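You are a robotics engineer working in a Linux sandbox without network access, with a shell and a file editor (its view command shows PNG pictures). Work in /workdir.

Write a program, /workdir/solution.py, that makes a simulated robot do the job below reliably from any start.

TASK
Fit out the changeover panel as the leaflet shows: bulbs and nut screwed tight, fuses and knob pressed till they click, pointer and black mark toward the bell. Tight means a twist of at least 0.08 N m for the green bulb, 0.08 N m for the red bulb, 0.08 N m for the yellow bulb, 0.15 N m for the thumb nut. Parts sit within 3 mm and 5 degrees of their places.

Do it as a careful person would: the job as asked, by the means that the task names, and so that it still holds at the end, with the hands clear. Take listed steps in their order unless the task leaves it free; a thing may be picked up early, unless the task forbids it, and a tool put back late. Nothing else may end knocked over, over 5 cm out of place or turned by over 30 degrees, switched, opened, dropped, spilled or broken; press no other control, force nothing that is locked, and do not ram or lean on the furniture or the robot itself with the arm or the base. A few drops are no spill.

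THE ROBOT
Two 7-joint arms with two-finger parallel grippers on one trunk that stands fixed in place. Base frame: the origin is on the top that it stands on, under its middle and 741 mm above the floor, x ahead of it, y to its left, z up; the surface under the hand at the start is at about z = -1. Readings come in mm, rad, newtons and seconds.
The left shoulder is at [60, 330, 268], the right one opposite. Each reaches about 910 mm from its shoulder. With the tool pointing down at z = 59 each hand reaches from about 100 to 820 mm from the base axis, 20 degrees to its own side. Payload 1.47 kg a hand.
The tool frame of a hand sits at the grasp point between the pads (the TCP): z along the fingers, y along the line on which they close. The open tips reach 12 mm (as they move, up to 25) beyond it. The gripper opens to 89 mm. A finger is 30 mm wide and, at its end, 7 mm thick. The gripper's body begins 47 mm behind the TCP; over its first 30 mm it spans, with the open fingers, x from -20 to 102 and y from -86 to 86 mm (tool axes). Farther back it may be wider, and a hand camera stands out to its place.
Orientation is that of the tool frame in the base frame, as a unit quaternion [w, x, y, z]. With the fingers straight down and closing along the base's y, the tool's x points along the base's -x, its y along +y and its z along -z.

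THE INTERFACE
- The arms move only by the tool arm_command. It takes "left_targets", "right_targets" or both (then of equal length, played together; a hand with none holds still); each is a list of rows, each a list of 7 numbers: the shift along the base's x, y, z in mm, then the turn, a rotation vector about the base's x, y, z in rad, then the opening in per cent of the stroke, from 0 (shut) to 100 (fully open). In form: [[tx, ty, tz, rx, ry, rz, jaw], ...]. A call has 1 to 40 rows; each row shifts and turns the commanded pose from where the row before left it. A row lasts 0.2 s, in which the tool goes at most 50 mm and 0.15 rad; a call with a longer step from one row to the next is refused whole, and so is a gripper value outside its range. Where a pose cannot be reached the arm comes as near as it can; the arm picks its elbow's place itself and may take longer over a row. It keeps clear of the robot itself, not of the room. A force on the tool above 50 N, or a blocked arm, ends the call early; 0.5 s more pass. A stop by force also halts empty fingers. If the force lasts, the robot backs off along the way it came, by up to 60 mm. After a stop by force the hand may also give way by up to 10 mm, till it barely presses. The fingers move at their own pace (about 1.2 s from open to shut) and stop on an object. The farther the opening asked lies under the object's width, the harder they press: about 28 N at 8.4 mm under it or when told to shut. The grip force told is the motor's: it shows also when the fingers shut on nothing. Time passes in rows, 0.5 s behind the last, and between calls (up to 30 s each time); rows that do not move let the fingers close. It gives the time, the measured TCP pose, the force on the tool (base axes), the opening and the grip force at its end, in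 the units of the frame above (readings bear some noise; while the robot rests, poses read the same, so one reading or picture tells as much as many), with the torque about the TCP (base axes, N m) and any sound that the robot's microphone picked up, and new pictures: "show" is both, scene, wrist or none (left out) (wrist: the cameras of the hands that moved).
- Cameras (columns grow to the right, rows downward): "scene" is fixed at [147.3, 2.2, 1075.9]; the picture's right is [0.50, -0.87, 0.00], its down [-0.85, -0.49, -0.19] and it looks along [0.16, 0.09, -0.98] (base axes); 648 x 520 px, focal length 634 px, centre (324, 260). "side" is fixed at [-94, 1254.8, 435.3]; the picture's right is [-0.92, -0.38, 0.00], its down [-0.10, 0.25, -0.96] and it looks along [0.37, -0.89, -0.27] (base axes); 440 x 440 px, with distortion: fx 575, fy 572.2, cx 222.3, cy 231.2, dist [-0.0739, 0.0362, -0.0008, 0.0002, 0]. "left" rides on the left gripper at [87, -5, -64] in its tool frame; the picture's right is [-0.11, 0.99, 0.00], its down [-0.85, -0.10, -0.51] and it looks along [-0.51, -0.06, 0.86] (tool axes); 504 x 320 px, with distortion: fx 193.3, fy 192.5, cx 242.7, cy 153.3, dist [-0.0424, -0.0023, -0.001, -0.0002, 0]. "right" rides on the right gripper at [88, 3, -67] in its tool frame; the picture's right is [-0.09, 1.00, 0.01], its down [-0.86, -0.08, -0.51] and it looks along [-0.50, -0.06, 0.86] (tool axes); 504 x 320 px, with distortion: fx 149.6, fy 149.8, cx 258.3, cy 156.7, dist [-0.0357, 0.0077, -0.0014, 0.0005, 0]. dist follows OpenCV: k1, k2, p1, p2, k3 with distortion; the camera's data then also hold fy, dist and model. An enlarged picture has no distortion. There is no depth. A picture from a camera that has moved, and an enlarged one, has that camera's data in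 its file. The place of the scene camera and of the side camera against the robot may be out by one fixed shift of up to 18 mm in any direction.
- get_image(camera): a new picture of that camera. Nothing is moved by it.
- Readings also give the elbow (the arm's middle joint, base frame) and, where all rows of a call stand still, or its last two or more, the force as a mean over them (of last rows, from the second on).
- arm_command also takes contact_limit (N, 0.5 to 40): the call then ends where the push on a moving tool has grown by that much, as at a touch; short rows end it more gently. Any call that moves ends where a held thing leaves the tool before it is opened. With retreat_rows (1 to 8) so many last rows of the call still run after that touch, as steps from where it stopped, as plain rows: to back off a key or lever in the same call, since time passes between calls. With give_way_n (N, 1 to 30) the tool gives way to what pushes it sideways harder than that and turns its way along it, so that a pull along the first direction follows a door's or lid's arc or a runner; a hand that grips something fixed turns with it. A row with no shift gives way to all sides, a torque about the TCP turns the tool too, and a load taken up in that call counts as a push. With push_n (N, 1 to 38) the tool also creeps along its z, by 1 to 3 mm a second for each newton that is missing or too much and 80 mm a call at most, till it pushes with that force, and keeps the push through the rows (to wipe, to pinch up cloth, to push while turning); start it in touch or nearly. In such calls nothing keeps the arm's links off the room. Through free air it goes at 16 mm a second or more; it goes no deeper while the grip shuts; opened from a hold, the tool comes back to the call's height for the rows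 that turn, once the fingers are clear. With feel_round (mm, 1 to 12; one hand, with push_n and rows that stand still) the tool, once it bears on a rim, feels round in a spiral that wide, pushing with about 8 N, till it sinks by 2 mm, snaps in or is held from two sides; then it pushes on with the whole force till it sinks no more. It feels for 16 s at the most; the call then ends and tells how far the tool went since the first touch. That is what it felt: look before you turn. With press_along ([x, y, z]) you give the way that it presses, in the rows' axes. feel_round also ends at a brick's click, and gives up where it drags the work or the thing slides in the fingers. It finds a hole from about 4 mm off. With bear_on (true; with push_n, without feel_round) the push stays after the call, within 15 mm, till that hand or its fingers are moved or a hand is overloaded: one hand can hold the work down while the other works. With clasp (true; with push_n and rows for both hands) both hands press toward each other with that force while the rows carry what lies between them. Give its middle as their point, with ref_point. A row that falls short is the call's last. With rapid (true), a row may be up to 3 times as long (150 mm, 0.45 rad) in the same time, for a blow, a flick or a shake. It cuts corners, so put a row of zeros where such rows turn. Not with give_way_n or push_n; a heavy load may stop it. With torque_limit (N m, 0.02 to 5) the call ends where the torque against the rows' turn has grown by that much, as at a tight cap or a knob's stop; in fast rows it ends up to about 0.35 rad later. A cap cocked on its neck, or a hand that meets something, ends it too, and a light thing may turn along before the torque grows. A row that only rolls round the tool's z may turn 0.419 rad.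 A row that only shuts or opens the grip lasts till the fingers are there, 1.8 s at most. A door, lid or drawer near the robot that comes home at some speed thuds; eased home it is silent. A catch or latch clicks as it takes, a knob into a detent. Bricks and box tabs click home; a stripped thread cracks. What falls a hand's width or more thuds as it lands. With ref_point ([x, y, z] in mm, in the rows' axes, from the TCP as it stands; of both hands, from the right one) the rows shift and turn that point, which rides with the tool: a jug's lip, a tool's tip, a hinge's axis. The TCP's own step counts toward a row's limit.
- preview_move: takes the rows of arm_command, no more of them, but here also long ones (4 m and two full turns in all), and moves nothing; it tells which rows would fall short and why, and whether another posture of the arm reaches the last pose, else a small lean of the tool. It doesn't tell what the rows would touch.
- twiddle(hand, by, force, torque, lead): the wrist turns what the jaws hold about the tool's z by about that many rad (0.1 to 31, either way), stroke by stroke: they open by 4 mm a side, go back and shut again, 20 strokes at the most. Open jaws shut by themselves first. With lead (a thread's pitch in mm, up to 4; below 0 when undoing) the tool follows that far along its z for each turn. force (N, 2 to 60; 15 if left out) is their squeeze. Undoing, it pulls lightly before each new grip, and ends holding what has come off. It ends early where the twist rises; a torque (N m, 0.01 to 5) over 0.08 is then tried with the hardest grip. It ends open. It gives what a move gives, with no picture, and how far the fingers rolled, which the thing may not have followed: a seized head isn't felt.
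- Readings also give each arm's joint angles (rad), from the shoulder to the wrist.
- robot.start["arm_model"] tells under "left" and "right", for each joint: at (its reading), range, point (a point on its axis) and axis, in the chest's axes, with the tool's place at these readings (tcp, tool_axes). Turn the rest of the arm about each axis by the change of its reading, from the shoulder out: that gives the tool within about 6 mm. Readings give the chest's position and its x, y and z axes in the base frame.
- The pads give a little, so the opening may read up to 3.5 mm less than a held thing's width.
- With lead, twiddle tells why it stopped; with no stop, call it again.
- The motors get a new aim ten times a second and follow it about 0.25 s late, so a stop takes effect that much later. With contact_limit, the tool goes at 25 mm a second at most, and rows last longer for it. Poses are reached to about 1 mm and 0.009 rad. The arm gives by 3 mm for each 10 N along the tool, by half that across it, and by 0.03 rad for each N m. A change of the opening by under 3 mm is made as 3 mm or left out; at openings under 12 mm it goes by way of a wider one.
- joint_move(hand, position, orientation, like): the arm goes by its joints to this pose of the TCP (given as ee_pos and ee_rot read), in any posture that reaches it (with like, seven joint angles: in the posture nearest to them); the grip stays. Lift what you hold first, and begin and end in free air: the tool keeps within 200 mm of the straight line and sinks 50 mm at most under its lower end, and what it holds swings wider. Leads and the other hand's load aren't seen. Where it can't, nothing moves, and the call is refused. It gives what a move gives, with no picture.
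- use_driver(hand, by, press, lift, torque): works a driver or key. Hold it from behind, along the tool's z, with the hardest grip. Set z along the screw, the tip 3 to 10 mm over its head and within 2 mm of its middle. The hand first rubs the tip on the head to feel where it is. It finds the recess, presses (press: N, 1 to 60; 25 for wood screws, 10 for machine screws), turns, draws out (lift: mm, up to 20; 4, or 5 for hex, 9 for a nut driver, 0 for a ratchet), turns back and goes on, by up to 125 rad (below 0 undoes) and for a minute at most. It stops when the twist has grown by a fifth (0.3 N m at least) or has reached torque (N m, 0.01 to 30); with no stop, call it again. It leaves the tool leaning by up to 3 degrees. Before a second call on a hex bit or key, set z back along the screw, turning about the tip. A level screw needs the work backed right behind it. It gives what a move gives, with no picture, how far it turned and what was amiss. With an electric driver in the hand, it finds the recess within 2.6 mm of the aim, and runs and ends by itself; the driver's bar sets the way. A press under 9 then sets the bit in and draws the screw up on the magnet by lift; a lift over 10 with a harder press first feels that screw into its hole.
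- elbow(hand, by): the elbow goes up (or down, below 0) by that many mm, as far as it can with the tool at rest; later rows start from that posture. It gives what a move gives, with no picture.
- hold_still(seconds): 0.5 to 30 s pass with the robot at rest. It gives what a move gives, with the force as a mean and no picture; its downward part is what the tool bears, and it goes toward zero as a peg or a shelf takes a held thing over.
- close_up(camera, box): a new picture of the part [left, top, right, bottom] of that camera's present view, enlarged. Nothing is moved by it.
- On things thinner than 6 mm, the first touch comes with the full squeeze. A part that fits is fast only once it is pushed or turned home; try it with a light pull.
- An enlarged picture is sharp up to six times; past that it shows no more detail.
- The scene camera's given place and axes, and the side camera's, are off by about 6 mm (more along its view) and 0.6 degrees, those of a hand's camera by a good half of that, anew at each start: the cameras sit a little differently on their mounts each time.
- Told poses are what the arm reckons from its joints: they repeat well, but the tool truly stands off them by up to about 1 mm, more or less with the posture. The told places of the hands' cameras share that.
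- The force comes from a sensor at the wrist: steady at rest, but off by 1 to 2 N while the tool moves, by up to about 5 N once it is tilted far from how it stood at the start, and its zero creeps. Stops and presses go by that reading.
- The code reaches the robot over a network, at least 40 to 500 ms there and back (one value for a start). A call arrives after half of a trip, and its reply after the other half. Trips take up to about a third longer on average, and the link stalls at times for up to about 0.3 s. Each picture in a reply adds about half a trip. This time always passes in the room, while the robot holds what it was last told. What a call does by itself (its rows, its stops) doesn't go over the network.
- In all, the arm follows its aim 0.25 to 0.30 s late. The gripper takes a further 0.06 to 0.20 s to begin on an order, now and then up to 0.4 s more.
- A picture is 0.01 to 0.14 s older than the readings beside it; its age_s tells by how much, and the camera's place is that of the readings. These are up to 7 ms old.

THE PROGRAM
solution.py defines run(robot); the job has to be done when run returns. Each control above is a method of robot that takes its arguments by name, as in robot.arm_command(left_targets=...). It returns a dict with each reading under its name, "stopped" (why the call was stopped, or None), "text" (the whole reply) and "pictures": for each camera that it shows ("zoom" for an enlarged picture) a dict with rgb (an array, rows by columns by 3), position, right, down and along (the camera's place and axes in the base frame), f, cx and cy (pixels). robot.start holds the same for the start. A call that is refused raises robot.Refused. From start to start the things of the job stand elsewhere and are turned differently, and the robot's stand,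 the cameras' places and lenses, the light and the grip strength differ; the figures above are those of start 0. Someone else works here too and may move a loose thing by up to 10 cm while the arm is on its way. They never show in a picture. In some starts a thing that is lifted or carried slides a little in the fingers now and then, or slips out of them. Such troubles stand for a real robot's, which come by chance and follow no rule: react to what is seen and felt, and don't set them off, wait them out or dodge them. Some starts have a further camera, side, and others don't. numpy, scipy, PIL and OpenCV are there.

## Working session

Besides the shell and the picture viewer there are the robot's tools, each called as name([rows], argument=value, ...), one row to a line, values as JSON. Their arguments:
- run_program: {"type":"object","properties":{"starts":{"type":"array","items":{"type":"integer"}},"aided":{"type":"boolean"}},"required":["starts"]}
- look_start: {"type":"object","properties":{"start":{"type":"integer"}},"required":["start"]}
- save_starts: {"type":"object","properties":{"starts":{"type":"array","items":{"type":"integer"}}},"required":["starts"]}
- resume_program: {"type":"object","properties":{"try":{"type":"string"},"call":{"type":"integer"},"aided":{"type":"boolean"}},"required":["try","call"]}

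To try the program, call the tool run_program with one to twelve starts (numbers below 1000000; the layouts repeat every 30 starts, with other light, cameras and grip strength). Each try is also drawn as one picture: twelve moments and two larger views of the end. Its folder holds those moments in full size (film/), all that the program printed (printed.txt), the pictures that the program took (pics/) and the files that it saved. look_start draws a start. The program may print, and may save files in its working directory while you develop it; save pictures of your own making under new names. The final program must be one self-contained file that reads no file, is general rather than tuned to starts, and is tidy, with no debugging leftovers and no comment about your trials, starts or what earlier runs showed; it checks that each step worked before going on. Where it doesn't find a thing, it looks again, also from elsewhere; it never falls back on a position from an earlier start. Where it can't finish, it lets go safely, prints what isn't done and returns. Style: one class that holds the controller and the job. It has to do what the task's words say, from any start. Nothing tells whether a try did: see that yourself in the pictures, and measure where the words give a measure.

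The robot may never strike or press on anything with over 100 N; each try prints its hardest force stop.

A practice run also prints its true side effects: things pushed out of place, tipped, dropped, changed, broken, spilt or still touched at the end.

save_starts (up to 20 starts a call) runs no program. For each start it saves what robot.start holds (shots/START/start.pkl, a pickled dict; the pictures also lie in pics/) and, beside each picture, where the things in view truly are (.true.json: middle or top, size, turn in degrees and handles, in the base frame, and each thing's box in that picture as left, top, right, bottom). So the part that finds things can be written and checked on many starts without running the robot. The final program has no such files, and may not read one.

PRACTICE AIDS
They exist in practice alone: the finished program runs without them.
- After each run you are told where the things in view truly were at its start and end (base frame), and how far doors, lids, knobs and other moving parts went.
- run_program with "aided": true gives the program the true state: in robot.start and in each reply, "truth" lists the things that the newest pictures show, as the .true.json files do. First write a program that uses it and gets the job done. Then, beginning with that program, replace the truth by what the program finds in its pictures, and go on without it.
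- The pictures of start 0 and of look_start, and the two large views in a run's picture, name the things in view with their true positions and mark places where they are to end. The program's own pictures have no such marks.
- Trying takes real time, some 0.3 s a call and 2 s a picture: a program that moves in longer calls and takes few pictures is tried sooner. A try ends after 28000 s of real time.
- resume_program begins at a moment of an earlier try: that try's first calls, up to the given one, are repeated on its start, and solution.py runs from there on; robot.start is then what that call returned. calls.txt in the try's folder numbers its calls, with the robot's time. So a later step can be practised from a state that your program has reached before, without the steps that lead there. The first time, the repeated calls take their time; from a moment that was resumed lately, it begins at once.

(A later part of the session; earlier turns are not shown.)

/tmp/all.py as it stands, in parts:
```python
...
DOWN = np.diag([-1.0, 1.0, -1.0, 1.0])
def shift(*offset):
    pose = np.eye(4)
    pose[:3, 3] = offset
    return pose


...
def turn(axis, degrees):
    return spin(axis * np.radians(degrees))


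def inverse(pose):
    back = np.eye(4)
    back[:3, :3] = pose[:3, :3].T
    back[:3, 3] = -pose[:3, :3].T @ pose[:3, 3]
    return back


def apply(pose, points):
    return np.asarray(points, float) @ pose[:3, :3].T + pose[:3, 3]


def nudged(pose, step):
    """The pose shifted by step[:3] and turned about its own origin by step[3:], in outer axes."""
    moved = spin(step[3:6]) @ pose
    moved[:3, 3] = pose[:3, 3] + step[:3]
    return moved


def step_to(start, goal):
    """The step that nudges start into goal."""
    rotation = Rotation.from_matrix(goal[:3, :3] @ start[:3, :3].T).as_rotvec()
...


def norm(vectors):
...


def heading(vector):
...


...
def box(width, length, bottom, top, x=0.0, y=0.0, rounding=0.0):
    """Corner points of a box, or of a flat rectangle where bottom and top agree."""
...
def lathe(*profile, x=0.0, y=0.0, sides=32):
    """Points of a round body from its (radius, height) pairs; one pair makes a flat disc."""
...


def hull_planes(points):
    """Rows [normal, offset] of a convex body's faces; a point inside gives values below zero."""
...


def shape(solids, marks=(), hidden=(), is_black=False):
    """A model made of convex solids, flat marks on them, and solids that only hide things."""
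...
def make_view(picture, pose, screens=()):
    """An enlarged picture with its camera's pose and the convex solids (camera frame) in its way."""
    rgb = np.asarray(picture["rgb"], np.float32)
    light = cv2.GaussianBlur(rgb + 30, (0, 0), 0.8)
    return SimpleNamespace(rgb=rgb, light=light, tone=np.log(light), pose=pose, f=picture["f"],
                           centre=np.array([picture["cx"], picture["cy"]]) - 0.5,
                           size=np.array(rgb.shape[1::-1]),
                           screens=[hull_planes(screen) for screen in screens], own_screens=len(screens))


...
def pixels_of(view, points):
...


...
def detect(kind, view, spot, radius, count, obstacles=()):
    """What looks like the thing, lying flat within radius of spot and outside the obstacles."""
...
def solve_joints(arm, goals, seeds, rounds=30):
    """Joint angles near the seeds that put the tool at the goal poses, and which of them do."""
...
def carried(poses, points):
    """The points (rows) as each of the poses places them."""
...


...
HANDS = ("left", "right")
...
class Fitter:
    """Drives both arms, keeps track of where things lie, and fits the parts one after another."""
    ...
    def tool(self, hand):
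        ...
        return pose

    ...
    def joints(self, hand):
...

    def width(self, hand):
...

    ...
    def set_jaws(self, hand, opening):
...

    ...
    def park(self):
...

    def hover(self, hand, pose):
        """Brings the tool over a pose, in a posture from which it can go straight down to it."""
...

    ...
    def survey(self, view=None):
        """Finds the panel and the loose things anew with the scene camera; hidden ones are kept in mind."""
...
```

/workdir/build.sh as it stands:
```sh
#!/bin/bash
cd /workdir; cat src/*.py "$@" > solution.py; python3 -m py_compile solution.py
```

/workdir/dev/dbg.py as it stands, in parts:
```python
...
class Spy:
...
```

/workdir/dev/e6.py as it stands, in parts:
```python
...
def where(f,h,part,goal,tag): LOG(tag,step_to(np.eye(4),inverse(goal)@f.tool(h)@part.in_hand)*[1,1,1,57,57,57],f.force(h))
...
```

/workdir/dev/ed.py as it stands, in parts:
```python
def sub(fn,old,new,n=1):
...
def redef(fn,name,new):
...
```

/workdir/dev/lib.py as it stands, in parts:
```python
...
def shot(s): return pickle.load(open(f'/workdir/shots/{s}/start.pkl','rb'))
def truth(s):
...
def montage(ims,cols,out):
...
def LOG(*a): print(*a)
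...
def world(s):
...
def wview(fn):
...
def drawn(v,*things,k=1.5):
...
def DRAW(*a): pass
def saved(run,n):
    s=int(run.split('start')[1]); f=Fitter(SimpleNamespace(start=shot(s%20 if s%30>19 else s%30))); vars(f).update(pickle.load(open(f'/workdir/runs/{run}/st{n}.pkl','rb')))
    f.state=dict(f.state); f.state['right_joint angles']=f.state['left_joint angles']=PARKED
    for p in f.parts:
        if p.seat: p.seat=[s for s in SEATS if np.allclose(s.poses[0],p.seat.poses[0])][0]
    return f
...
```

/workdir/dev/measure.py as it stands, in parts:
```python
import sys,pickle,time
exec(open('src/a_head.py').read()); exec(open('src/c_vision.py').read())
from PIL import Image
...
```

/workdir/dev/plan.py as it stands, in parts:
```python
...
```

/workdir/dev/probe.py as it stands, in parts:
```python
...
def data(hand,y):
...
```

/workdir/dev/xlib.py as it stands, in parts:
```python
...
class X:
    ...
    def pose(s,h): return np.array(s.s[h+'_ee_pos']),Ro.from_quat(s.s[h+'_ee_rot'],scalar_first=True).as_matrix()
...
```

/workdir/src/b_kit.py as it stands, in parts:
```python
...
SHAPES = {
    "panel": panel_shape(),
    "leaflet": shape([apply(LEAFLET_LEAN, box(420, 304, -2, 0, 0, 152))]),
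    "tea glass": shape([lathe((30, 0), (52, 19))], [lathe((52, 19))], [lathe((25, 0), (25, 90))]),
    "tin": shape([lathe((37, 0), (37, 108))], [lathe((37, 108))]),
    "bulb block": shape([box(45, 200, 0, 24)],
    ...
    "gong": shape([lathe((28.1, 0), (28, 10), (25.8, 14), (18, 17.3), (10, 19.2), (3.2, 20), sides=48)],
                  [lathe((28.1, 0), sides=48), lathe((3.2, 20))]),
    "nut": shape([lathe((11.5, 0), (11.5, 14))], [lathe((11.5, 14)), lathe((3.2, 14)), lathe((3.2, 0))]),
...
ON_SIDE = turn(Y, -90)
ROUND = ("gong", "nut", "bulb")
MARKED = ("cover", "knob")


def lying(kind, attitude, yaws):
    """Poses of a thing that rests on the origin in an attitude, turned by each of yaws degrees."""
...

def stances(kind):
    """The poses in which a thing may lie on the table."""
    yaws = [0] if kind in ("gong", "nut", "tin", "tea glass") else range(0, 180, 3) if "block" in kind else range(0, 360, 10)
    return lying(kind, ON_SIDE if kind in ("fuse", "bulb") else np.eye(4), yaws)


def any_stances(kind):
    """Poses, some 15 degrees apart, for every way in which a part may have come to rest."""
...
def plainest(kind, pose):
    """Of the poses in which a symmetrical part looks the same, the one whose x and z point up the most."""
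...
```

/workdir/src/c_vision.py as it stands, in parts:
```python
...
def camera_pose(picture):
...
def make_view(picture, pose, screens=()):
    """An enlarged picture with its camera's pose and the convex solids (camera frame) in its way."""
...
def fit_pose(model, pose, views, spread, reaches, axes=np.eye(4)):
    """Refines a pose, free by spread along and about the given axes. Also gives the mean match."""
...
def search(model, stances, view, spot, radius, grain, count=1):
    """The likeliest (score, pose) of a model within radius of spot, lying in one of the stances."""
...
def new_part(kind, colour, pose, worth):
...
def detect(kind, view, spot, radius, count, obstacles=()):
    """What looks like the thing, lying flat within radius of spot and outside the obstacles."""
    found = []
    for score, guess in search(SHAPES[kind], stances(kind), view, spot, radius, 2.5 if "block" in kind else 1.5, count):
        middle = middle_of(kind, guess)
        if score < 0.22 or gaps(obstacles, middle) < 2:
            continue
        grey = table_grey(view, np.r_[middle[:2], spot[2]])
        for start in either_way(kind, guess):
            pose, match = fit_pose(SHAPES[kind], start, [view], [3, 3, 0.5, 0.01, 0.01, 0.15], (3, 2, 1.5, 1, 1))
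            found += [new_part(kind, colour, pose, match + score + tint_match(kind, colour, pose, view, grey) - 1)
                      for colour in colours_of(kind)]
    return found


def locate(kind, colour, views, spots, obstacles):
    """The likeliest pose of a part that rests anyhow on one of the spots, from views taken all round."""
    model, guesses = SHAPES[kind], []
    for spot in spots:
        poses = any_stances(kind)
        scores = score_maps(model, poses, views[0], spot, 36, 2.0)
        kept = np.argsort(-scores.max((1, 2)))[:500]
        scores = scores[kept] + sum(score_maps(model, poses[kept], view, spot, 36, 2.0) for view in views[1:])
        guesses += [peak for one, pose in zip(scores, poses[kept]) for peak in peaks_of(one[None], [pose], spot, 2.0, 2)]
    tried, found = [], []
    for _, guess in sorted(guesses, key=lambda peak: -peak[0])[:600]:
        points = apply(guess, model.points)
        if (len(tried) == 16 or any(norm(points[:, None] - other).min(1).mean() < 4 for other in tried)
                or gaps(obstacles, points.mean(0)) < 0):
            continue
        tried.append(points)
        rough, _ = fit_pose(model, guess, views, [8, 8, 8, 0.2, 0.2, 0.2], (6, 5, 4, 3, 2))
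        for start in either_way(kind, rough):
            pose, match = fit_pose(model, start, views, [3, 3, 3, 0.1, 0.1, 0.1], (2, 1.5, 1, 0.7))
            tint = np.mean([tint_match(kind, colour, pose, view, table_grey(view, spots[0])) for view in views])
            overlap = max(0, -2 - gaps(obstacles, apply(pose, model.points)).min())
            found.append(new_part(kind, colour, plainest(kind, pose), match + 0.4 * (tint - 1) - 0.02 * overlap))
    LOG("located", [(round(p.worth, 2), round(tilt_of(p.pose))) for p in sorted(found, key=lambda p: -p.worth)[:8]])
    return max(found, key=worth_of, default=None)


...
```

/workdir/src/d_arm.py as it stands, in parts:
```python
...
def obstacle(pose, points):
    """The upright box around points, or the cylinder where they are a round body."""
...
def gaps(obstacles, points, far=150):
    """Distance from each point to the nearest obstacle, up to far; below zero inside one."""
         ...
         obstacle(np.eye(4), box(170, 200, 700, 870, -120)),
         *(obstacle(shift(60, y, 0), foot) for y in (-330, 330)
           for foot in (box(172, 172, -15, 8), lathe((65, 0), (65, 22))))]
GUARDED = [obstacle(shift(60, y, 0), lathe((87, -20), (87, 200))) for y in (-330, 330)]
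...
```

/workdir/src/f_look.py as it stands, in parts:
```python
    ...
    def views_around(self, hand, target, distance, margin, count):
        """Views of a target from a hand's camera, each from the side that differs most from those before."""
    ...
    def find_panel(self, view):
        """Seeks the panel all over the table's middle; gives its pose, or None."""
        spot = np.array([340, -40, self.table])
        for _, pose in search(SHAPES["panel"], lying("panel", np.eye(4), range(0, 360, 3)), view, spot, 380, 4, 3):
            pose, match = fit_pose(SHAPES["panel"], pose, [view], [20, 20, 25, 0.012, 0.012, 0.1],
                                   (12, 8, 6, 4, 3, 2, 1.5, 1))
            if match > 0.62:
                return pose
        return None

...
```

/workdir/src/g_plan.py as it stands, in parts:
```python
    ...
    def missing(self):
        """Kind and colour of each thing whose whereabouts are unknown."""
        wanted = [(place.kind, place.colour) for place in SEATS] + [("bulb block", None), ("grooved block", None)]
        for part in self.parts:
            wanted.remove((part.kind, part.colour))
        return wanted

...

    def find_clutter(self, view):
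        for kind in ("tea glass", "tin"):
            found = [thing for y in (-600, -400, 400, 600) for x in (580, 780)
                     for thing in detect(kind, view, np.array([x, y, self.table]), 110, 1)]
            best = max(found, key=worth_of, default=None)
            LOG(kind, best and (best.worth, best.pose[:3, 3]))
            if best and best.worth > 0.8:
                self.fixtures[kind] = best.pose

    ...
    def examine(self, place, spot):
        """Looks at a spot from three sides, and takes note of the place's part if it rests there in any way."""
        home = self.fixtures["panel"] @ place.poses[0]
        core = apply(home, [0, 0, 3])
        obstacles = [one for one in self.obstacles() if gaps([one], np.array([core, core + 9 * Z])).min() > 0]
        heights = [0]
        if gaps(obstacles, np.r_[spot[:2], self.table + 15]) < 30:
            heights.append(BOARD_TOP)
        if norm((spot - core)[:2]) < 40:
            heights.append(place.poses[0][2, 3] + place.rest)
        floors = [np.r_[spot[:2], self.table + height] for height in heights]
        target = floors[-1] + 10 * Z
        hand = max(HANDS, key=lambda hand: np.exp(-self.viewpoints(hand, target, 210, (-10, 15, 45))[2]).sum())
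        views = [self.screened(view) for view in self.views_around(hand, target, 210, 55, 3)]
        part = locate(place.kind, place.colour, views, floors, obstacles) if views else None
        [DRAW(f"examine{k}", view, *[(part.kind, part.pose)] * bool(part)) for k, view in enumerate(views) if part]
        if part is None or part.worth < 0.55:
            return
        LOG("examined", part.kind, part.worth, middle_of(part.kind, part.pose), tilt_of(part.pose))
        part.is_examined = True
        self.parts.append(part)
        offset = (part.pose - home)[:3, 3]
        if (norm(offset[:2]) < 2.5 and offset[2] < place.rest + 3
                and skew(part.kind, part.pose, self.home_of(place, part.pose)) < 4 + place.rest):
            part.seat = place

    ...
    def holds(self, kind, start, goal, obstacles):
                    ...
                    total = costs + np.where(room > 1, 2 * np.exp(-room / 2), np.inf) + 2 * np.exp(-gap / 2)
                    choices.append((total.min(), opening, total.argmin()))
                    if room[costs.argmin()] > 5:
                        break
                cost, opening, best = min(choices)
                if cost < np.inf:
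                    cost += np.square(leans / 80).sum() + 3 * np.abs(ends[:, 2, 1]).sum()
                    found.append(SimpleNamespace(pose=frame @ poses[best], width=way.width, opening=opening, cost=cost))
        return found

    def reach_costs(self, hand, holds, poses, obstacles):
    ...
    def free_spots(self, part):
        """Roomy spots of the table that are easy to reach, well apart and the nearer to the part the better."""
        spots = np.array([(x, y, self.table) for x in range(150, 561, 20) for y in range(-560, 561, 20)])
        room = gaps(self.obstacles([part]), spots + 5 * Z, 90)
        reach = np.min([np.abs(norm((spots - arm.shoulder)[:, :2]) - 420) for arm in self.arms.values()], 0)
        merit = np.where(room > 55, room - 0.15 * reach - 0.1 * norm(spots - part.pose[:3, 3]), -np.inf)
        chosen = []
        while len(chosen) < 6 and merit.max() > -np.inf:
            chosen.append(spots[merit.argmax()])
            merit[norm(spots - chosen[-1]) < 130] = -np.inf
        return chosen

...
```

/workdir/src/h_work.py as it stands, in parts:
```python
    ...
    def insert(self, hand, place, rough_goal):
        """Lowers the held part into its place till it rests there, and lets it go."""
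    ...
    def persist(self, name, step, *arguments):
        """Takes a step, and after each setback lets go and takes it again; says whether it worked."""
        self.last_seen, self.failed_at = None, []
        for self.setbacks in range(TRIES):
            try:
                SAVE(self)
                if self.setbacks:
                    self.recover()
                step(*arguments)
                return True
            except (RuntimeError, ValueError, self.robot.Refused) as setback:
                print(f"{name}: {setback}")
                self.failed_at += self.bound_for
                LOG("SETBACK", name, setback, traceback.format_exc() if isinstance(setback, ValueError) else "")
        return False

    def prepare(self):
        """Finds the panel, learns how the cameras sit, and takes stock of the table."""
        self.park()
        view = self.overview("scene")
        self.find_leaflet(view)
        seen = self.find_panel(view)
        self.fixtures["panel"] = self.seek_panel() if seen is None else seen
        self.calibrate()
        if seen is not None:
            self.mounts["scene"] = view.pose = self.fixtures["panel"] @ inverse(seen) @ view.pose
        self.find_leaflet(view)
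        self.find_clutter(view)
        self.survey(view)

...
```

```bash
cd /workdir && cat > dev/t.py <<'EOF'
exec(open('dev/lib.py').read())
import collections,os
A=collections.defaultdict(list); B=collections.defaultdict(list)
for s in sorted(map(int,os.listdir('shots'))):
    T=truth(s); L=[t for t in T if 'leaf' in t['name']][0]; P=inverse(shift(*L['centre'])@turn(Z,L['yaw']))
    for t in T: A[t['name']].append([*t['centre'][:2],*apply(P,t['centre'])[:2],t['foot_top_z'][1],*t['size'][:2]])
    B['leaf'].append(L['yaw'])
for k,v in A.items(): v=np.array(v); print(k,len(v),v.min(0).round(),v.max(0).round())
print(min(B['leaf']),max(B['leaf']))
EOF
python3 dev/t.py; grep -h "\] tin\|\] tea\|\] leaflet" runs/02[23]*/log.txt | sed 's/np.float32//; s/array//' | cut -c1-100 | paste - - - -
```

```text
changeover panel 62 [ 273. -205.  -71. -359.   55.  330.  220.] [ 410.  232.   80. -249.   65.  330.  220.]
switch cover 62 [ 168. -645.  204. -512.   20.   54.   66.] [ 607. -129.  489.  -89.   30.   54.   66.]
bell gong 62 [ 113. -533.   12. -535.   10.   56.   56.] [ 489.    1.  411. -158.   20.   56.   56.]
green bulb 62 [ 104. -153. -487. -571.   18.   28.   28.] [538. 485.  71. -86.  33.  28.  28.]
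red bulb 62 [  89. -203. -474. -561.   18.   28.   28.] [ 533.  471.  107. -121.   34.   28.   28.]
yellow bulb 62 [  87. -154. -454. -534.   18.   28.   28.] [ 561.  630.  -13. -111.   28.   28.   28.]
porcelain fuse 186 [  16. -164. -517. -598.   12.   22.   52.] [615. 639. -26. -68.  27.  22.  52.]
pointer knob 62 [  83. -553.   67. -582.   11.   30.   32.] [ 536.  100.  488. -151.   21.   30.   32.]
thumb nut 62 [  30. -516.  103. -567.    4.   23.   22.] [ 564.   77.  469. -106.   14.   23.   22.]
bulb block 62 [ 252.   27. -298. -341.   14.   45.  200.] [ 444.  436. -166. -276.   24.   45.  200.]
grooved block 62 [ 221.  118. -399. -371.    9.   44.  210.] [ 441.  568. -240. -281.   19.   44.  210.]
leaflet 62 [ 599. -270.   -0.   -0.  255.  420.  193.] [693. 255.   0.   0. 265. 420. 193.]
istikan tea glass 24 [ 482.  309. -584.  -65.   77.   49.   49.] [ 775.  739. -405.   72.   87.   49.   49.]
broad beans tin 7 [ 573. -743.  459.  -16.   99.   74.   74.] [ 801. -497.  532.   87.  107.   74.   74.]
blue-rimmed tea saucer 18 [ 482.  371. -580.  -48.   10.  104.  104.] [ 775.  739. -405.   72.   19.  104.  104.]
-104.0 -75.0
[11 c14] leaflet 0.53 0.65 [597.69 167.8    1.  ] -87.90	[65 c45] leaflet 0.50 0.65 [604.58 161.25  -0.25] -87.48	[65 c45] tea glass ((1.6118596), ([569.18, 606.23,  -1.34]))	[65 c45] tin ((0.61798966), ([523.23, 559.43,  -1.2 ]))
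[13 c14] leaflet 0.72 0.57 [665.99 -90.25   1.  ] -83.07	[65 c46] leaflet 0.68 0.72 [672.13 -97.89  -3.94] -83.88	[65 c46] tea glass ((1.6584039), ([661.  , 380.93,  -5.01]))	[65 c46] tin ((0.5675416), ([617.17, 354.46,  -4.95]))
[15 c15] leaflet 0.65 0.46 [ 633.97 -108.9     1.  ] -82.85	[83 c47] leaflet 0.63 0.72 [ 637.66 -102.93   -2.77] -82.61	[83 c47] tea glass ((1.7680023), ([537.9 , 342.92,  -3.72]))	[83 c47] tin ((0.69901085), ([542.43, 307.28,  -3.75]))
[10 c15] leaflet 0.39 0.95 [ 623.01 -117.04    1.  ] -74.96	[68 c46] leaflet 0.39 0.86 [ 622.55 -102.97   -5.81] -75.02	[68 c46] tea glass ((1.7802119), ([495.44, 478.21,  -6.87]))	[68 c46] tin None
[13 c14] leaflet 0.54 0.82 [598.4  -15.37   1.  ] -81.57	[84 c45] leaflet 0.50 0.66 [612.32 -11.2   -2.65] -81.16	[84 c45] tea glass ((1.7867708), ([572.87, 532.88,  -3.65]))	[84 c45] tin ((1.0749583), ([ 726.61, -491.8 ,   -3.65]))
[15 c15] leaflet 0.65 0.55 [605.11  95.7    1.  ] -93.19	[82 c46] leaflet 0.67 0.65 [604.44  99.86   0.57] -93.14	[82 c46] tea glass ((1.797185), ([656.85, 537.82,  -0.49]))	[82 c46] tin ((0.6484531), ([609.28, 483.83,  -0.43]))
[11 c14] leaflet 0.55 0.69 [622.44  59.38   1.  ] -92.17	[65 c45] leaflet 0.52 0.56 [629.08  70.74  -8.34] -91.70	[65 c45] tea glass ((1.8055775), ([636.02, 598.2 ,  -9.35]))	[65 c45] tin ((0.66520345), ([587.52, 536.38,  -9.37]))
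[13 c14] leaflet 0.61 0.34 [ 642.07 -155.06    1.  ] -79.83	[72 c44] leaflet 0.64 0.77 [ 639.7  -145.21   -6.16] -81.33	[72 c44] tea glass ((1.7359266), ([535.28, 341.67,  -7.08]))	[72 c44] tin ((0.7157177), ([515.55, 308.72,  -7.18]))
[13 c14] leaflet 0.57 0.53 [ 606.75 -195.5     1.  ] -81.35	[74 c46] leaflet 0.57 0.71 [ 625.54 -202.04   -3.96] -81.52	[74 c46] tea glass ((1.7912841), ([622.92, 385.86,  -5.01]))	[74 c46] tin ((1.1898961), ([ 745.78, -694.46,   -5.22]))
[12 c14] leaflet 0.53 0.62 [642.77 -58.41   1.  ] -92.43	[77 c45] leaflet 0.51 0.52 [636.81 -43.9   -2.83] -91.19	[77 c45] tea glass ((1.8060327), ([670.91, 402.95,  -3.84]))	[77 c45] tin ((0.58154), ([612.63, 348.65,  -3.84]))
[15 c14] leaflet 0.54 0.81 [598.46 -15.35   1.  ] -81.55	[86 c45] leaflet 0.49 0.66 [612.65 -11.55  -2.35] -81.21	[86 c45] tea glass ((1.7612553), ([573.92, 532.64,  -3.37]))	[86 c45] tin ((1.0886207), ([ 726.25, -492.21,   -3.33]))
[14 c14] leaflet 0.61 0.34 [ 642.25 -155.04    1.  ] -79.73	[79 c45] leaflet 0.65 0.77 [ 639.77 -144.62   -5.84] -81.27	[79 c45] tea glass ((1.721957), ([534.41, 342.62,  -6.82]))	[79 c45] tin ((0.7013767), ([514.76, 309.25,  -6.85]))
```

```bash
cd /workdir && cat > dev/t.py <<'EOF'
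exec(open('dev/lib.py').read())
I=[]
for d in sorted(glob.glob('runs/02[23]_start*')):
    s=int(d.split('start')[1]); fs=sorted(glob.glob(d+'/w*survey.pkl'))
    v,th=wview(fs[0]); f=world(s); sp=apply(f.fixtures['leaflet'],[495,50,0])
    found=sorted(detect('tin',v,sp,130,3),key=worth_of,reverse=True)
    print(d,sp.round(),[(round(float(t.worth),2),t.pose[:2,3].round().tolist()) for t in found[:4]])
    u=(pixels_of(v,sp[None]+50*Z)[0]).astype(int); im=drawn(v,*[('tin',t.pose) for t in found[:1]],k=1)
    I.append(np.array(Image.fromarray(im).crop((u[0]-190,u[1]-190,u[0]+190,u[1]+190))))
montage(I,4,'/tmp/a.png')
EOF
python3 dev/t.py
```

```text
runs/022_start0 [ 680. -331.   -1.] []
runs/022_start1 [ 775. -585.   -6.] []
runs/022_start13 [ 749. -589.   -4.] []
runs/022_start16 [ 797. -569.   -6.] []
runs/022_start2 [ 738. -493.   -4.] [(1.35, [729.0, -496.0])]
runs/022_start3 [ 628. -398.   -1.] []
runs/022_start5 [ 662. -427.  -10.] []
runs/022_start6 [ 767. -625.   -6.] []
runs/022_start8 [ 752. -683.   -6.] [(1.36, [747.0, -695.0])]
runs/022_start9 [ 678. -541.   -3.] []
runs/023_start2 [ 738. -493.   -4.] [(1.41, [730.0, -497.0])]
runs/023_start6 [ 767. -625.   -6.] []
```

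View /tmp/a.png

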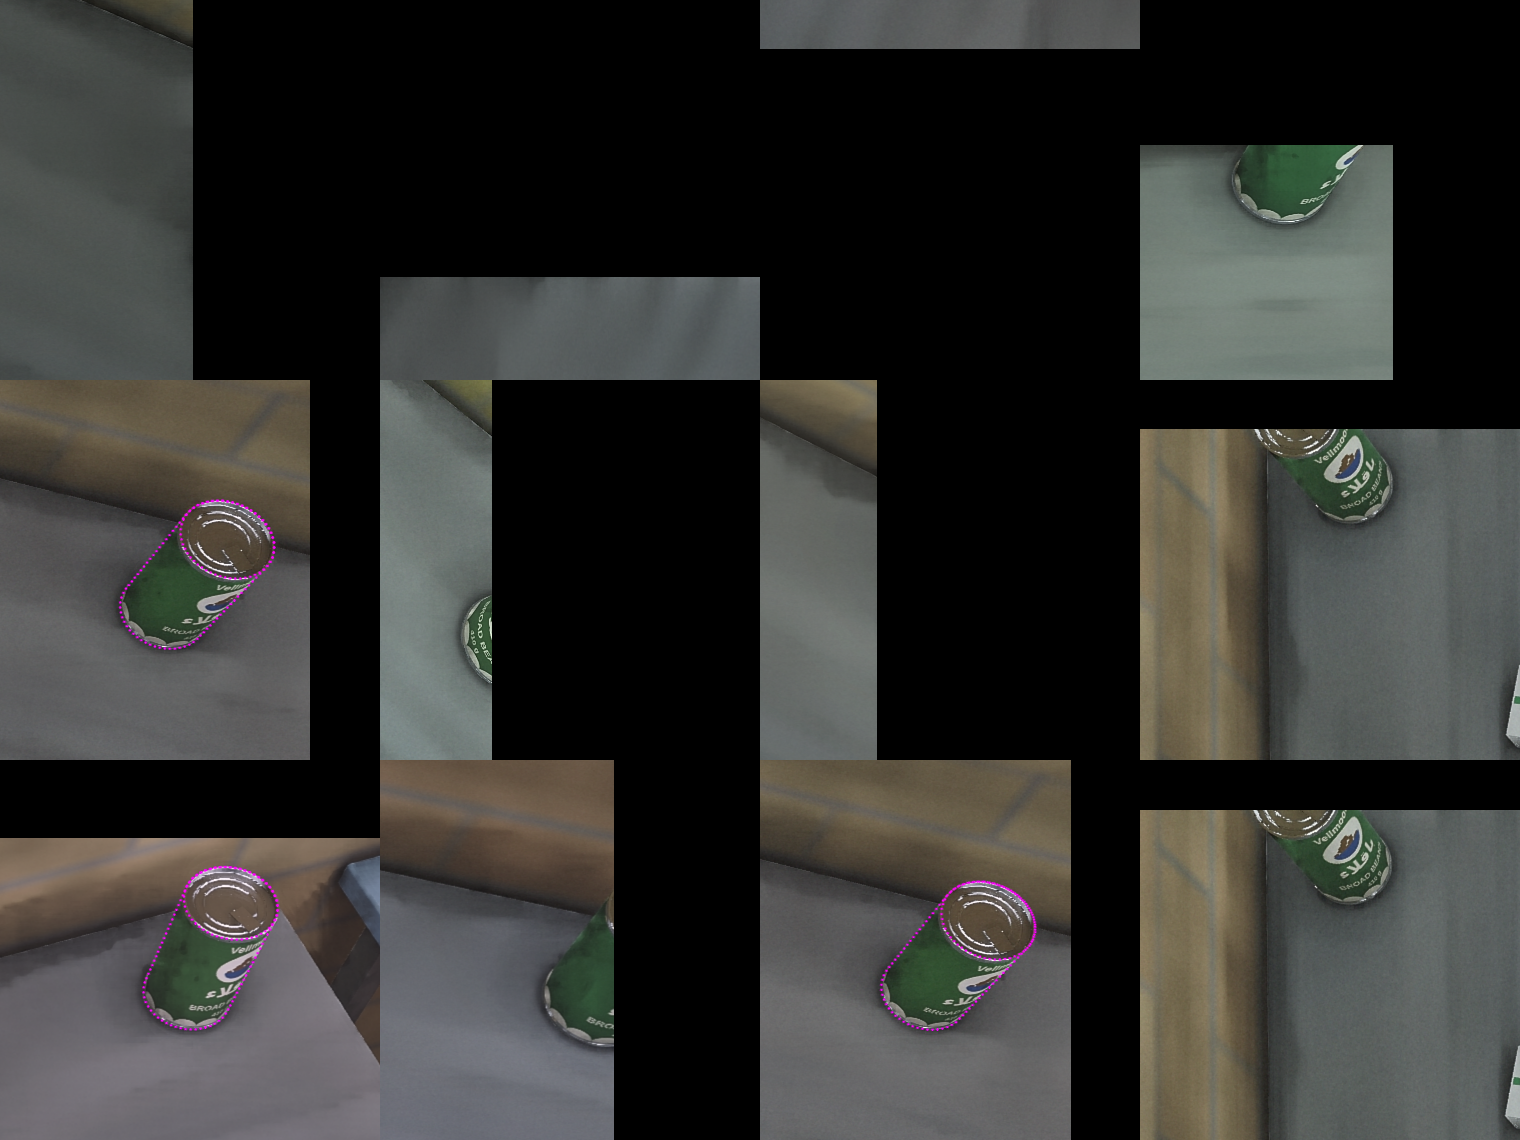

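```bash
cd /workdir && python3 - <<'EOF'
import sys; sys.path.insert(0,'dev')
from ed import *
sub('src/b_kit.py','''                  [lathe((28.1, 0), sides=48), lathe((3.2, 20))]),''','''                  [lathe((28.1, 0), sides=48), *[lathe((3.2, 20))] * 6]),  # its hole shows far better than its rim''')
redef('src/b_kit.py','stances','''
def stances(kind):
    """The poses in which a thing may lie on the table."""
    yaws = {"leaflet": range(-130, -49, 3), "panel": range(0, 360, 3),
            **dict.fromkeys(BLOCKS, range(0, 180, 3)), **dict.fromkeys(("gong", "nut", *CLUTTER), [0])}
    return lying(kind, ON_SIDE if kind in ("fuse", "bulb") else np.eye(4), yaws.get(kind, range(0, 360, 10)))
''')
sub('src/b_kit.py','''MARKED = ("cover", "knob")
''','''MARKED = ("cover", "knob")
BLOCKS = ("bulb block", "grooved block")
CLUTTER = ("tea glass", "tin")
''')
sub('src/c_vision.py','2.5 if "block" in kind else 1.5','2.5 if kind in BLOCKS else 1.5')
sub('src/g_plan.py','[("bulb block", None), ("grooved block", None)]','[(kind, None) for kind in BLOCKS]')
sub('src/f_look.py','lying("panel", np.eye(4), range(0, 360, 3))','stances("panel")')
sub('src/f_look.py','spot = np.array([340, -40, self.table])','spot = np.array([340, 0, self.table])')
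sub('src/d_arm.py','''         *(obstacle(shift(60, y, 0), foot) for y in (-330, 330)
           for foot in (box(172, 172, -15, 8), lathe((65, 0), (65, 22))))]''','''         *(obstacle(shift(60, y, 0), lathe((65, -15), (65, 22))) for y in (-330, 330))]''')
redef('src/g_plan.py','find_clutter','')
redef('src/f_look.py','find_leaflet','''
    def find_tall(self, kind, view, spot, extent, step):
        """Notes where a tall thing stands, if the view shows it within extent (x and y) of a spot."""
        spots = spot + np.mgrid[-extent[0]:extent[0] + 1:step, -extent[1]:extent[1] + 1:step, :1].reshape(3, -1).T
        found = [hit for one in spots for hit in search(SHAPES[kind], stances(kind), view, one, 0.7 * step, 4)]
        score, pose = max(found, key=lambda hit: hit[0])
        pose, match = fit_pose(SHAPES[kind], pose, [view], [20, 20, 0, 0, 0, 0.1], (12, 8, 6, 4, 3, 2))
        LOG("tall", kind, score, match, pose[:3, 3], heading(pose[:, 0]))
        DRAW("tall", view, (kind, pose))
        if 2 * score + match > 1.1:
            self.fixtures[kind] = pose

    def find_leaflet(self, view):
        self.find_tall("leaflet", view, np.array([630, 0, self.table]), (50, 400), 100)

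    def find_clutter(self, view):
        """Finds what stands on either side of the leaflet, with a hand's camera where the view fails."""
        leaflet = self.fixtures.get("leaflet", shift(640, 0, self.table) @ turn(Z, -90))
        for kind, hand in zip(CLUTTER, HANDS):
            spot = apply(leaflet, [-500 * self.arms[hand].side, 40, 0])
            self.find_tall(kind, view, spot, (150, 150), 50)
            for near in self.views_around(hand, spot, 420, 200, kind not in self.fixtures):
                self.find_tall(kind, near, spot, (150, 150), 25)
''')
sub('src/f_look.py','''            for near in self.views_around(hand, spot, 420, 200, kind not in self.fixtures):
                self.find_tall(kind, near, spot, (150, 150), 25)
''','''            if kind not in self.fixtures:
                for nearer in self.views_around(hand, spot, 420, 200, 1):
                    self.find_tall(kind, nearer, spot, (150, 150), 25)
''')
sub('src/g_plan.py','''        """Roomy spots of the table that are easy to reach, well apart and the nearer to the part the better."""
        spots = np.array([(x, y, self.table) for x in range(150, 561, 20) for y in range(-560, 561, 20)])
''','''        """Roomy spots that are easy to reach, near the part, and amid things, so surely on the table."""
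        spots = np.array([(x, y, self.table) for x in range(150, 561, 20) for y in range(-620, 621, 20)])
        things = [*self.backdrop.things, *self.fixtures.items()]
        bounds = hull_planes(np.vstack([apply(pose, SHAPES[kind].points) for kind, pose in things])[:, :2])
        spots = spots[(spots[:, :2] @ bounds[:, :2].T + bounds[:, 2]).max(1) < 0]
''')
sub('src/g_plan.py','part.worth < 0.55:','part.worth < 0.5 + 0.2 / len(views):')
sub('src/c_vision.py','''            overlap = max(0, -2 - gaps(obstacles, apply(pose, model.points)).min())
            found.append(new_part(kind, colour, plainest(kind, pose), match + 0.4 * (tint - 1) - 0.02 * overlap))
''','''            points = apply(pose, model.points)
            afloat = min(gaps(obstacles, points).min(), *(abs(points[:, 2].min() - spot[2]) for spot in spots))
            worth = match + 0.4 * (tint - 1) - 0.02 * max(0, abs(afloat) - 2)
            found.append(new_part(kind, colour, plainest(kind, pose), worth))
''')
sub('src/h_work.py','self.last_seen, self.failed_at = None, []','self.last_seen, self.leads, self.failed_at = None, [], []')
EOF
cat > dev/t.py <<'EOF'
exec(open('dev/lib.py').read())
for d in sorted(glob.glob('runs/022_start*')):
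    s=int(d.split('start')[1]); fs=sorted(glob.glob(d+'/w*survey.pkl'))
    v,th=wview(fs[0]); f=world(s); t=time.time(); f.find_leaflet(v)
    for kind,hand in zip(CLUTTER,HANDS): f.find_tall(kind,v,apply(f.fixtures['leaflet'],[-500*f.arms[hand].side,40,0]),(150,150),50)
print(time.time()-t)
for s in (138,36,66,3,0):
    f=world(s); p=shot(s)['pictures']['right']; K=np.array([[p['f'],0,p['cx']],[0,p['fy'],p['cy']],[0,0,1]]); K2=np.array([[2*p['f'],0,2*p['cx']],[0,2*p['f'],2*p['cy']],[0,0,1]])
    m=cv2.initUndistortRectifyMap(K,np.array(p['dist']),None,K2,(2*p['rgb'].shape[1],2*p['rgb'].shape[0]),cv2.CV_32FC1)
    v=make_view(dict(rgb=cv2.remap(p['rgb'],*m,1),f=2*p['f'],cx=2*p['cx'],cy=2*p['cy']),camera_pose(p)); t=time.time()
    f.find_tall('tin',v,apply(f.fixtures['leaflet'],[500,40,0]),(150,150),25); print(s,time.time()-t,[t['centre'] for t in truth(s) if 'tin' in t['name']])
EOF
python3 dev/t.py | sed -E 's/([0-9]\.[0-9]{2})[0-9]+/\1/g' | paste - - - ; (python3 dev/plan.py 0 1 2 3 4 6 7 8 9 36 48 69 > /tmp/p0 2>&1 & python3 dev/plan.py 10 11 12 13 14 15 16 17 18 19 78 79 > /tmp/p1 2>&1; wait); cat /tmp/p0 /tmp/p1
```

```text
tall leaflet 0.47 0.65 [604.46 161.11   0.  ] -87.55	tall tea glass 0.60 0.95 [568.69 605.58   0.  ] 0.40	tall tin 0.08 0.07 [ 695.88 -249.68    0.  ] -0.24
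tall leaflet 0.69 0.72 [672.36 -97.88  -5.  ] -83.93	tall tea glass 0.68 0.95 [661.14 381.    -5.  ] 0.29	tall tin 0.06 0.41 [ 923.62 -430.55   -5.  ] 1.05
tall leaflet 0.61 0.72 [ 637.19 -102.99   -3.  ] -82.63	tall tea glass 0.75 0.96 [537.83 342.51  -3.  ] 1.31	tall tin 0.22 0.21 [ 595.14 -409.06   -3.  ] -0.57
tall leaflet 0.40 0.90 [ 622.16 -102.91   -5.  ] -74.99	tall tea glass 0.73 0.97 [494.51 477.19  -5.  ] 0.49	tall tin 0.18 0.25 [ 758.36 -509.61   -5.  ] -0.53
tall leaflet 0.49 0.67 [613.29 -11.61  -3.  ] -81.00	tall tea glass 0.69 0.97 [572.41 532.42  -3.  ] -0.26	tall tin 0.52 0.77 [ 728.75 -495.52   -3.  ] -0.79
tall leaflet 0.60 0.68 [604.44  99.75   0.  ] -92.93	tall tea glass 0.73 0.98 [656.66 537.7    0.  ] 0.99	tall tin 0.12 0.24 [ 526.61 -379.64    0.  ] -0.55
tall leaflet 0.49 0.61 [628.89  70.63  -9.  ] -91.88	tall tea glass 0.77 0.97 [635.87 597.99  -9.  ] -0.29	tall tin 0.06 0.10 [ 636.94 -262.1    -9.  ] -0.35
tall leaflet 0.59 0.73 [ 638.49 -145.19   -5.  ] -81.29	tall tea glass 0.69 0.98 [534.61 341.07  -5.  ] 0.55	tall tin 0.27 0.85 [ 782.55 -734.03   -5.  ] -0.26
tall leaflet 0.53 0.72 [ 625.86 -202.05   -5.  ] -81.78	tall tea glass 0.77 0.95 [623.   385.79  -5.  ] 1.00	tall tin 0.46 0.76 [ 746.03 -693.45   -5.  ] 0.90
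tall leaflet 0.47 0.69 [634.5  -43.91  -2.  ] -91.31	tall tea glass 0.76 0.96 [669.58 401.96  -2.  ] -1.58	tall tin 0.17 0.78 [ 673.41 -579.58   -2.  ] 1.78
4.64	tall tin 0.31 0.56 [ 583.52 -448.98   -1.  ] -4.78	138 0.97 []
tall tin 0.39 0.60 [ 735.06 -336.33   -3.  ] 0.91	36 1.15 []	tall tin 0.33 0.63 [ 725.84 -338.11   -5.  ] -1.16
66 0.85 []	tall tin 0.45 0.69 [ 581.83 -408.94   -1.  ] -0.79	3 1.02 []
tall tin 0.31 0.32 [ 724.01 -480.8    -1.  ] 0.79	0 0.85 []	
Traceback (most recent call last):
  File "/workdir/dev/plan.py", line 6, in <module>
    try: p=f.plan(pl); part=p.part
           ~~~~~~^^^^
  File "/tmp/all.py", line 1481, in plan
    best = min([best, *(self.staging(part, goals) for part in parts)], key=cost_of)
               ^^^^^^^^^^^^^^^^^^^^^^^^^^^^^^^^^^^^^^^^^^^^^^^^^^^^^^
  File "/tmp/all.py", line 1481, in <genexpr>
    best = min([best, *(self.staging(part, goals) for part in parts)], key=cost_of)
                        ~~~~~~~~~~~~^^^^^^^^^^^^^
  File "/tmp/all.py", line 1453, in staging
    stops = np.array([shift(*spot) @ pose for spot in self.free_spots(part)
                                                      ~~~~~~~~~~~~~~~^^^^^^
  File "/tmp/all.py", line 1439, in free_spots
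    things = [*self.backdrop.things, *self.fixtures.items()]
               ^^^^^^^^^^^^^^^^^^^^
AttributeError: 'NoneType' object has no attribute 'things'
Traceback (most recent call last):
  File "/workdir/dev/plan.py", line 6, in <module>
    try: p=f.plan(pl); part=p.part
           ~~~~~~^^^^
  File "/tmp/all.py", line 1481, in plan
    best = min([best, *(self.staging(part, goals) for part in parts)], key=cost_of)
               ^^^^^^^^^^^^^^^^^^^^^^^^^^^^^^^^^^^^^^^^^^^^^^^^^^^^^^
  File "/tmp/all.py", line 1481, in <genexpr>
    best = min([best, *(self.staging(part, goals) for part in parts)], key=cost_of)
                        ~~~~~~~~~~~~^^^^^^^^^^^^^
  File "/tmp/all.py", line 1453, in staging
    stops = np.array([shift(*spot) @ pose for spot in self.free_spots(part)
                                                      ~~~~~~~~~~~~~~~^^^^^^
  File "/tmp/all.py", line 1439, in free_spots
    things = [*self.backdrop.things, *self.fixtures.items()]
               ^^^^^^^^^^^^^^^^^^^^
AttributeError: 'NoneType' object has no attribute 'things'
```

```bash
cd /workdir && python3 - <<'EOF'
import sys; sys.path.insert(0,'dev')
from ed import *
sub('src/f_look.py','if 2 * score + match > 1.1:','if score + match > 0.8:')
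sub('src/g_plan.py','np.where(room > 55, room - 0.15 * reach - 0.1 * norm(spots - part.pose[:3, 3]), -np.inf)','room - 0.15 * reach - 0.1 * norm(spots - part.pose[:3, 3])\n        merit[room < min(55, room.max())] = -np.inf')
sub('dev/lib.py','''    return f
def wview''','''    f.backdrop=SimpleNamespace(things=[(p.kind,p.pose) for p in f.parts]); f.fixtures.setdefault('tin',f.fixtures['leaflet']@shift(490,50,0)); f.fixtures.setdefault('tea glass',f.fixtures['leaflet']@shift(-490,50,0))
    return f
def wview''')
sub('dev/lib.py','''    f.state=dict(f.state);''','''    f.backdrop=SimpleNamespace(things=wview(sorted(glob.glob(f'/workdir/runs/{run}/w*survey.pkl'))[0])[1])
    f.state=dict(f.state);''')
EOF
(python3 dev/plan.py 0 1 2 3 4 6 7 8 9 36 48 69 > /tmp/p0 2>&1 & python3 dev/plan.py 10 11 12 13 14 15 16 17 18 19 78 79 > /tmp/p1 2>&1; wait); cat /tmp/p0 /tmp/p1
```

```text
0 19s k:l 3.0 w32/50 a15d [ 160 -250]>[ 150 -181]
1 26s b:r 2.3 w28/46 a0d [478   7]>[510  10] | b:r 2.4 w28/46 a0d [216 246]>[200 260]
2 28s f:l 4.0 w52/70 a30d [220 384]>[341 456] | f:r 4.7 w36/54 a15d [ 23 200]>[234 391] | b:l 3.4 w28/46 a30u [140 -53]>[ 304 -315]
3 15s 
4 19s b:r 2.8 w28/46 a0d [120 132]>[150  30]
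6 43s f:r 3.1 w40/58 a0d [130 167]>[132 180] | f:l 4.5 w36/54 a0d [  59 -150]>[141  64] | k:l 5.2 w12/30 a45u [ 169 -296]>[151 -60] | b:l 2.6 w28/46 a0d [ 183 -179]>[ 150 -210] | b:r 2.3 w28/46 a0d [431  77]>[485  54] | b:l 2.5 w28/46 a0d [ 467 -170]>[ 510 -230]
7 30s b:l 2.4 w28/46 a0d [454 -46]>[490 -90] | b:r 3.3 w28/46 a15u [ 85 117]>[465  94]
8 23s f:l 3.5 w40/58 a35d | b:r 3.3 w61/71 a0d [325  85]>[496 165]
9 21s f:l 3.7 w40/58 a0d [500   1]>[550 222] | b:r 2.6 w28/46 a15d [216 240]>[140 160]
36 36s f:l 4.3 w52/70 a15d [ 76 563]>[152 620] | f:r 7.4 w40/58 a30u [  5 247]>[234 -71] | b:r 6.9 w28/46 a47u [130 217]>[224 -65] | b:l 2.6 w28/46 a0d [378 474]>[410 410] | b:r 2.5 w28/46 a0d [414 227]>[450 270]
48 19s b:l 2.3 w28/46 a0d [524 261]>[530 270]
69 21s f:l 3.7 w40/58 a0d [508 100]>[510 262] | b:r 3.2 w28/46 a15d [223 339]>[510 250]
10 24s f:r 4.2 w52/70 a0d [211 157]>[161 104] | k:r 3.1 w12/30 a30d [  83 -453]>[ 150 -139]
11 27s f:r 3.4 w36/54 a0d [289 286]>[294 329] | f:r 4.1 w36/54 a15d [111 141]>[150  22]
12 23s f:l 3.9 w40/50 a50u
13 21s f:l 4.0 w52/70 a15d [569 173]>[486 231] | b:r 2.5 w28/46 a0d [157 172]>[140 220]
14 16s f:r 4.1 w52/70 a15d [107 108]>[450 262]
15 16s f:r 3.9 w36/54 a15u [ 39 155]>[150 178]
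16 31s f:r 3.1 w52/70 a0d [295 289]>[294 329] | f:r 4.0 w40/58 a15d | b:r 2.7 w28/46 a15d [225 232]>[304 325]
17 22s f:r 3.2 w52/70 a0d [499  27]>[439  24] | f:r 4.5 w52/70 a15d [148 215]>[332  20]
18 32s f:l 3.5 w40/58 a25d | f:l 4.2 w52/70 a30d [189 463]>[439 444] | k:l 18.5 w12/30 a30d [ 139 -269]>[ 149 -200] | b:r 2.3 w28/46 a0d [475  67]>[490 110]
19 26s f:r 3.9 w52/70 a15d [188 260]>[150 138] | b:r 4.6 w28/46 a30d [112 199]>[120 160] | b:l 2.9 w28/46 a15u [487  34]>[560 280]
78 31s f:l 3.3 w52/70 a0d [549 384]>[550 358] | f:l 4.2 w52/70 a30d [189 463]>[439 444] | k:l 18.5 w12/30 a30d [ 139 -269]>[ 149 -200] | b:r 2.3 w28/46 a0d [475  67]>[490 110]
79 32s f:r 3.8 w40/58 a35d | c:r 2.3 w66/84 a30d [ 187 -421]>[ 270 -400] | b:r 2.4 w28/46 a0d [106  99]>[120  80] | b:l 2.8 w28/46 a15u [481 -66]>[556 145]
```

```bash
cd /workdir && cat > dev/t.py <<'EOF'
__name__='x'; exec(open('dev/probe.py').read())
from scipy.optimize import least_squares
B=data('left',-330); P=np.array([shift(-60,330,0)@b[0] for b in B]); print(len(P),np.percentile([b[1] for b in B],[50,90,100]))
def seg(p,a,b):
    t=np.clip((p-a)@(b-a)/((b-a)@(b-a)),0,1); return norm(p-a-t[...,None]*(b-a))
def dist(x,nb):
    H=x[4*nb:].reshape(-1,4); H=np.vstack([H,H*[1,-1,1,1]]); S=x[:4*nb].reshape(-1,4)
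    c=carried(P,H); return (norm(c[:,:,None]-S[:,:3])-S[:,3]-H[:,3,None])
rng=np.random.default_rng(0); R=[]
for it in range(25):
    nb=4
    x0=np.r_[0,0,30,65,0,0,90,65,0,0,150,62,0,0,220,60, 0,50,0,15, 0,58,-30,18, 0,65,-60,22, 0,30,-95,35, 0,14,-130,45, 0,0,-175,45, 80,0,-80,15]
    r=least_squares(lambda x:np.r_[dist(x,nb).min((1,2)),0.03*(x-x0)],x0+rng.normal(size=len(x0))*8*(it>0),loss='soft_l1',max_nfev=60)
    R.append((r.cost,r.x))
R.sort(key=lambda a:a[0]); print([round(a[0]) for a in R])
for c,x in R[:2]:
    d=dist(x,nb); e=d.min((1,2)); print(np.percentile(np.abs(e),[50,90,99])); print(x.reshape(-1,4).round()); print(np.bincount(d.min(1).argmin(1),minlength=nb),np.bincount(d.min(2).argmin(1)%7))
EOF
python3 dev/t.py
```

```text
283 [0. 0. 0.]
[210, 211, 212, 217, 221, 221, 222, 225, 225, 227, 239, 240, 249, 251, 254, 262, 262, 264, 269, 282, 313, 328, 328, 372, 486]
[0.77 2.77 6.23]
[[ -22.   -0.   12.   60.]
 [  18.    1.   60.   57.]
 [   9.   -5.  116.   57.]
 [   1.   -2.  218.   63.]
 [  12.   49.    3.   18.]
 [  -7.   49.   -2.   23.]
 [   0.   71.  -58.   26.]
 [   1.   31.  -97.   32.]
 [ -47.   12.  -83.   18.]
 [  -1.    2. -175.   43.]
 [  98.   15.  -69.    9.]]
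[  4 235  44   0] [ 30 120  76   0  52   0   5]
[0.8  2.86 6.2 ]
[[ -23.    3.   21.   56.]
 [  18.    1.   60.   57.]
 [   9.   -5.  116.   57.]
 [   1.    6.  216.   55.]
 [  12.   49.    3.   18.]
 [  -7.   49.   -2.   23.]
 [   0.   71.  -58.   26.]
 [   6.   24.  -99.   39.]
 [ -46.  -11.  -83.   19.]
 [  10.   -2. -173.   59.]
 [  96.  -10.  -71.   15.]]
[  3 235  45   0] [ 30 120  76   0  52   0   5]
```

```bash
cd /workdir && cat > dev/e11.py <<'EOF'
def run(robot):
    try:
        f=Fitter(Spy(robot)); _F[0]=f; f.table=-7
        key=int(robot.start['left_ee_pos'][0]*10); rng=np.random.default_rng(key+1)
        f.park(); out=[]
        for hand,axis,azs,hxy,n in (('left',(60,-330),(-20,135),(300,-150),220),('right',(60,330),(-135,20),(300,150),220)):
            for hy in ((-90,0,90) if hand=='left' else (90,0,-90)):
                try: f.hover(hand,shift(*hxy,120)@turn(Z,hy)@DOWN); break
                except RuntimeError as e: LOG(e)
            f.set_jaws(hand,26)
            axis=np.array([*axis,0.]); arm=f.arms[hand]; q=f.joints(hand); T=f.tool(hand)
            for k in range(n):
                for _ in range(50):
                    az=rng.uniform(*azs); d=turn(Z,az)[:3,0]; la=az+rng.uniform(-90,90); tilt=rng.uniform(0,55)
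                    P=shift(*(axis+d*205+rng.uniform(5,110)*Z))@turn(Z,la)@turn(Y,tilt)@turn(Z,rng.uniform(0,360))@DOWN
                    s=step_to(T,P); a=q[None]; ok=True
                    for u in np.linspace(.1,1,10):
                        a,fit=solve_joints(arm,nudged(T,s*u)[None],a,8); ok&=bool(abs(a[0,6])<2.6 and fit[0])
                    if ok: break
                rows=[[0,0,0,*s[3:],29],[*s[:3],0,0,0,29],[*(-d*175),0,0,0,29]]
                try:
                    r=robot.preview_move(**{hand+'_targets':[list(map(float,x)) for x in rows]})
                    out.append((hand,axis,P,d,r['text'],a[0]))
                except robot.Refused as e: LOG('ref',e)
            pickle.dump(out,open('probe.pkl','wb')); LOG(f.width(hand))
    except (Exception,Cap): LOG(traceback.format_exc())
EOF
./build.sh dev/dbg.py dev/e11.py
```

```text
(no output)
```

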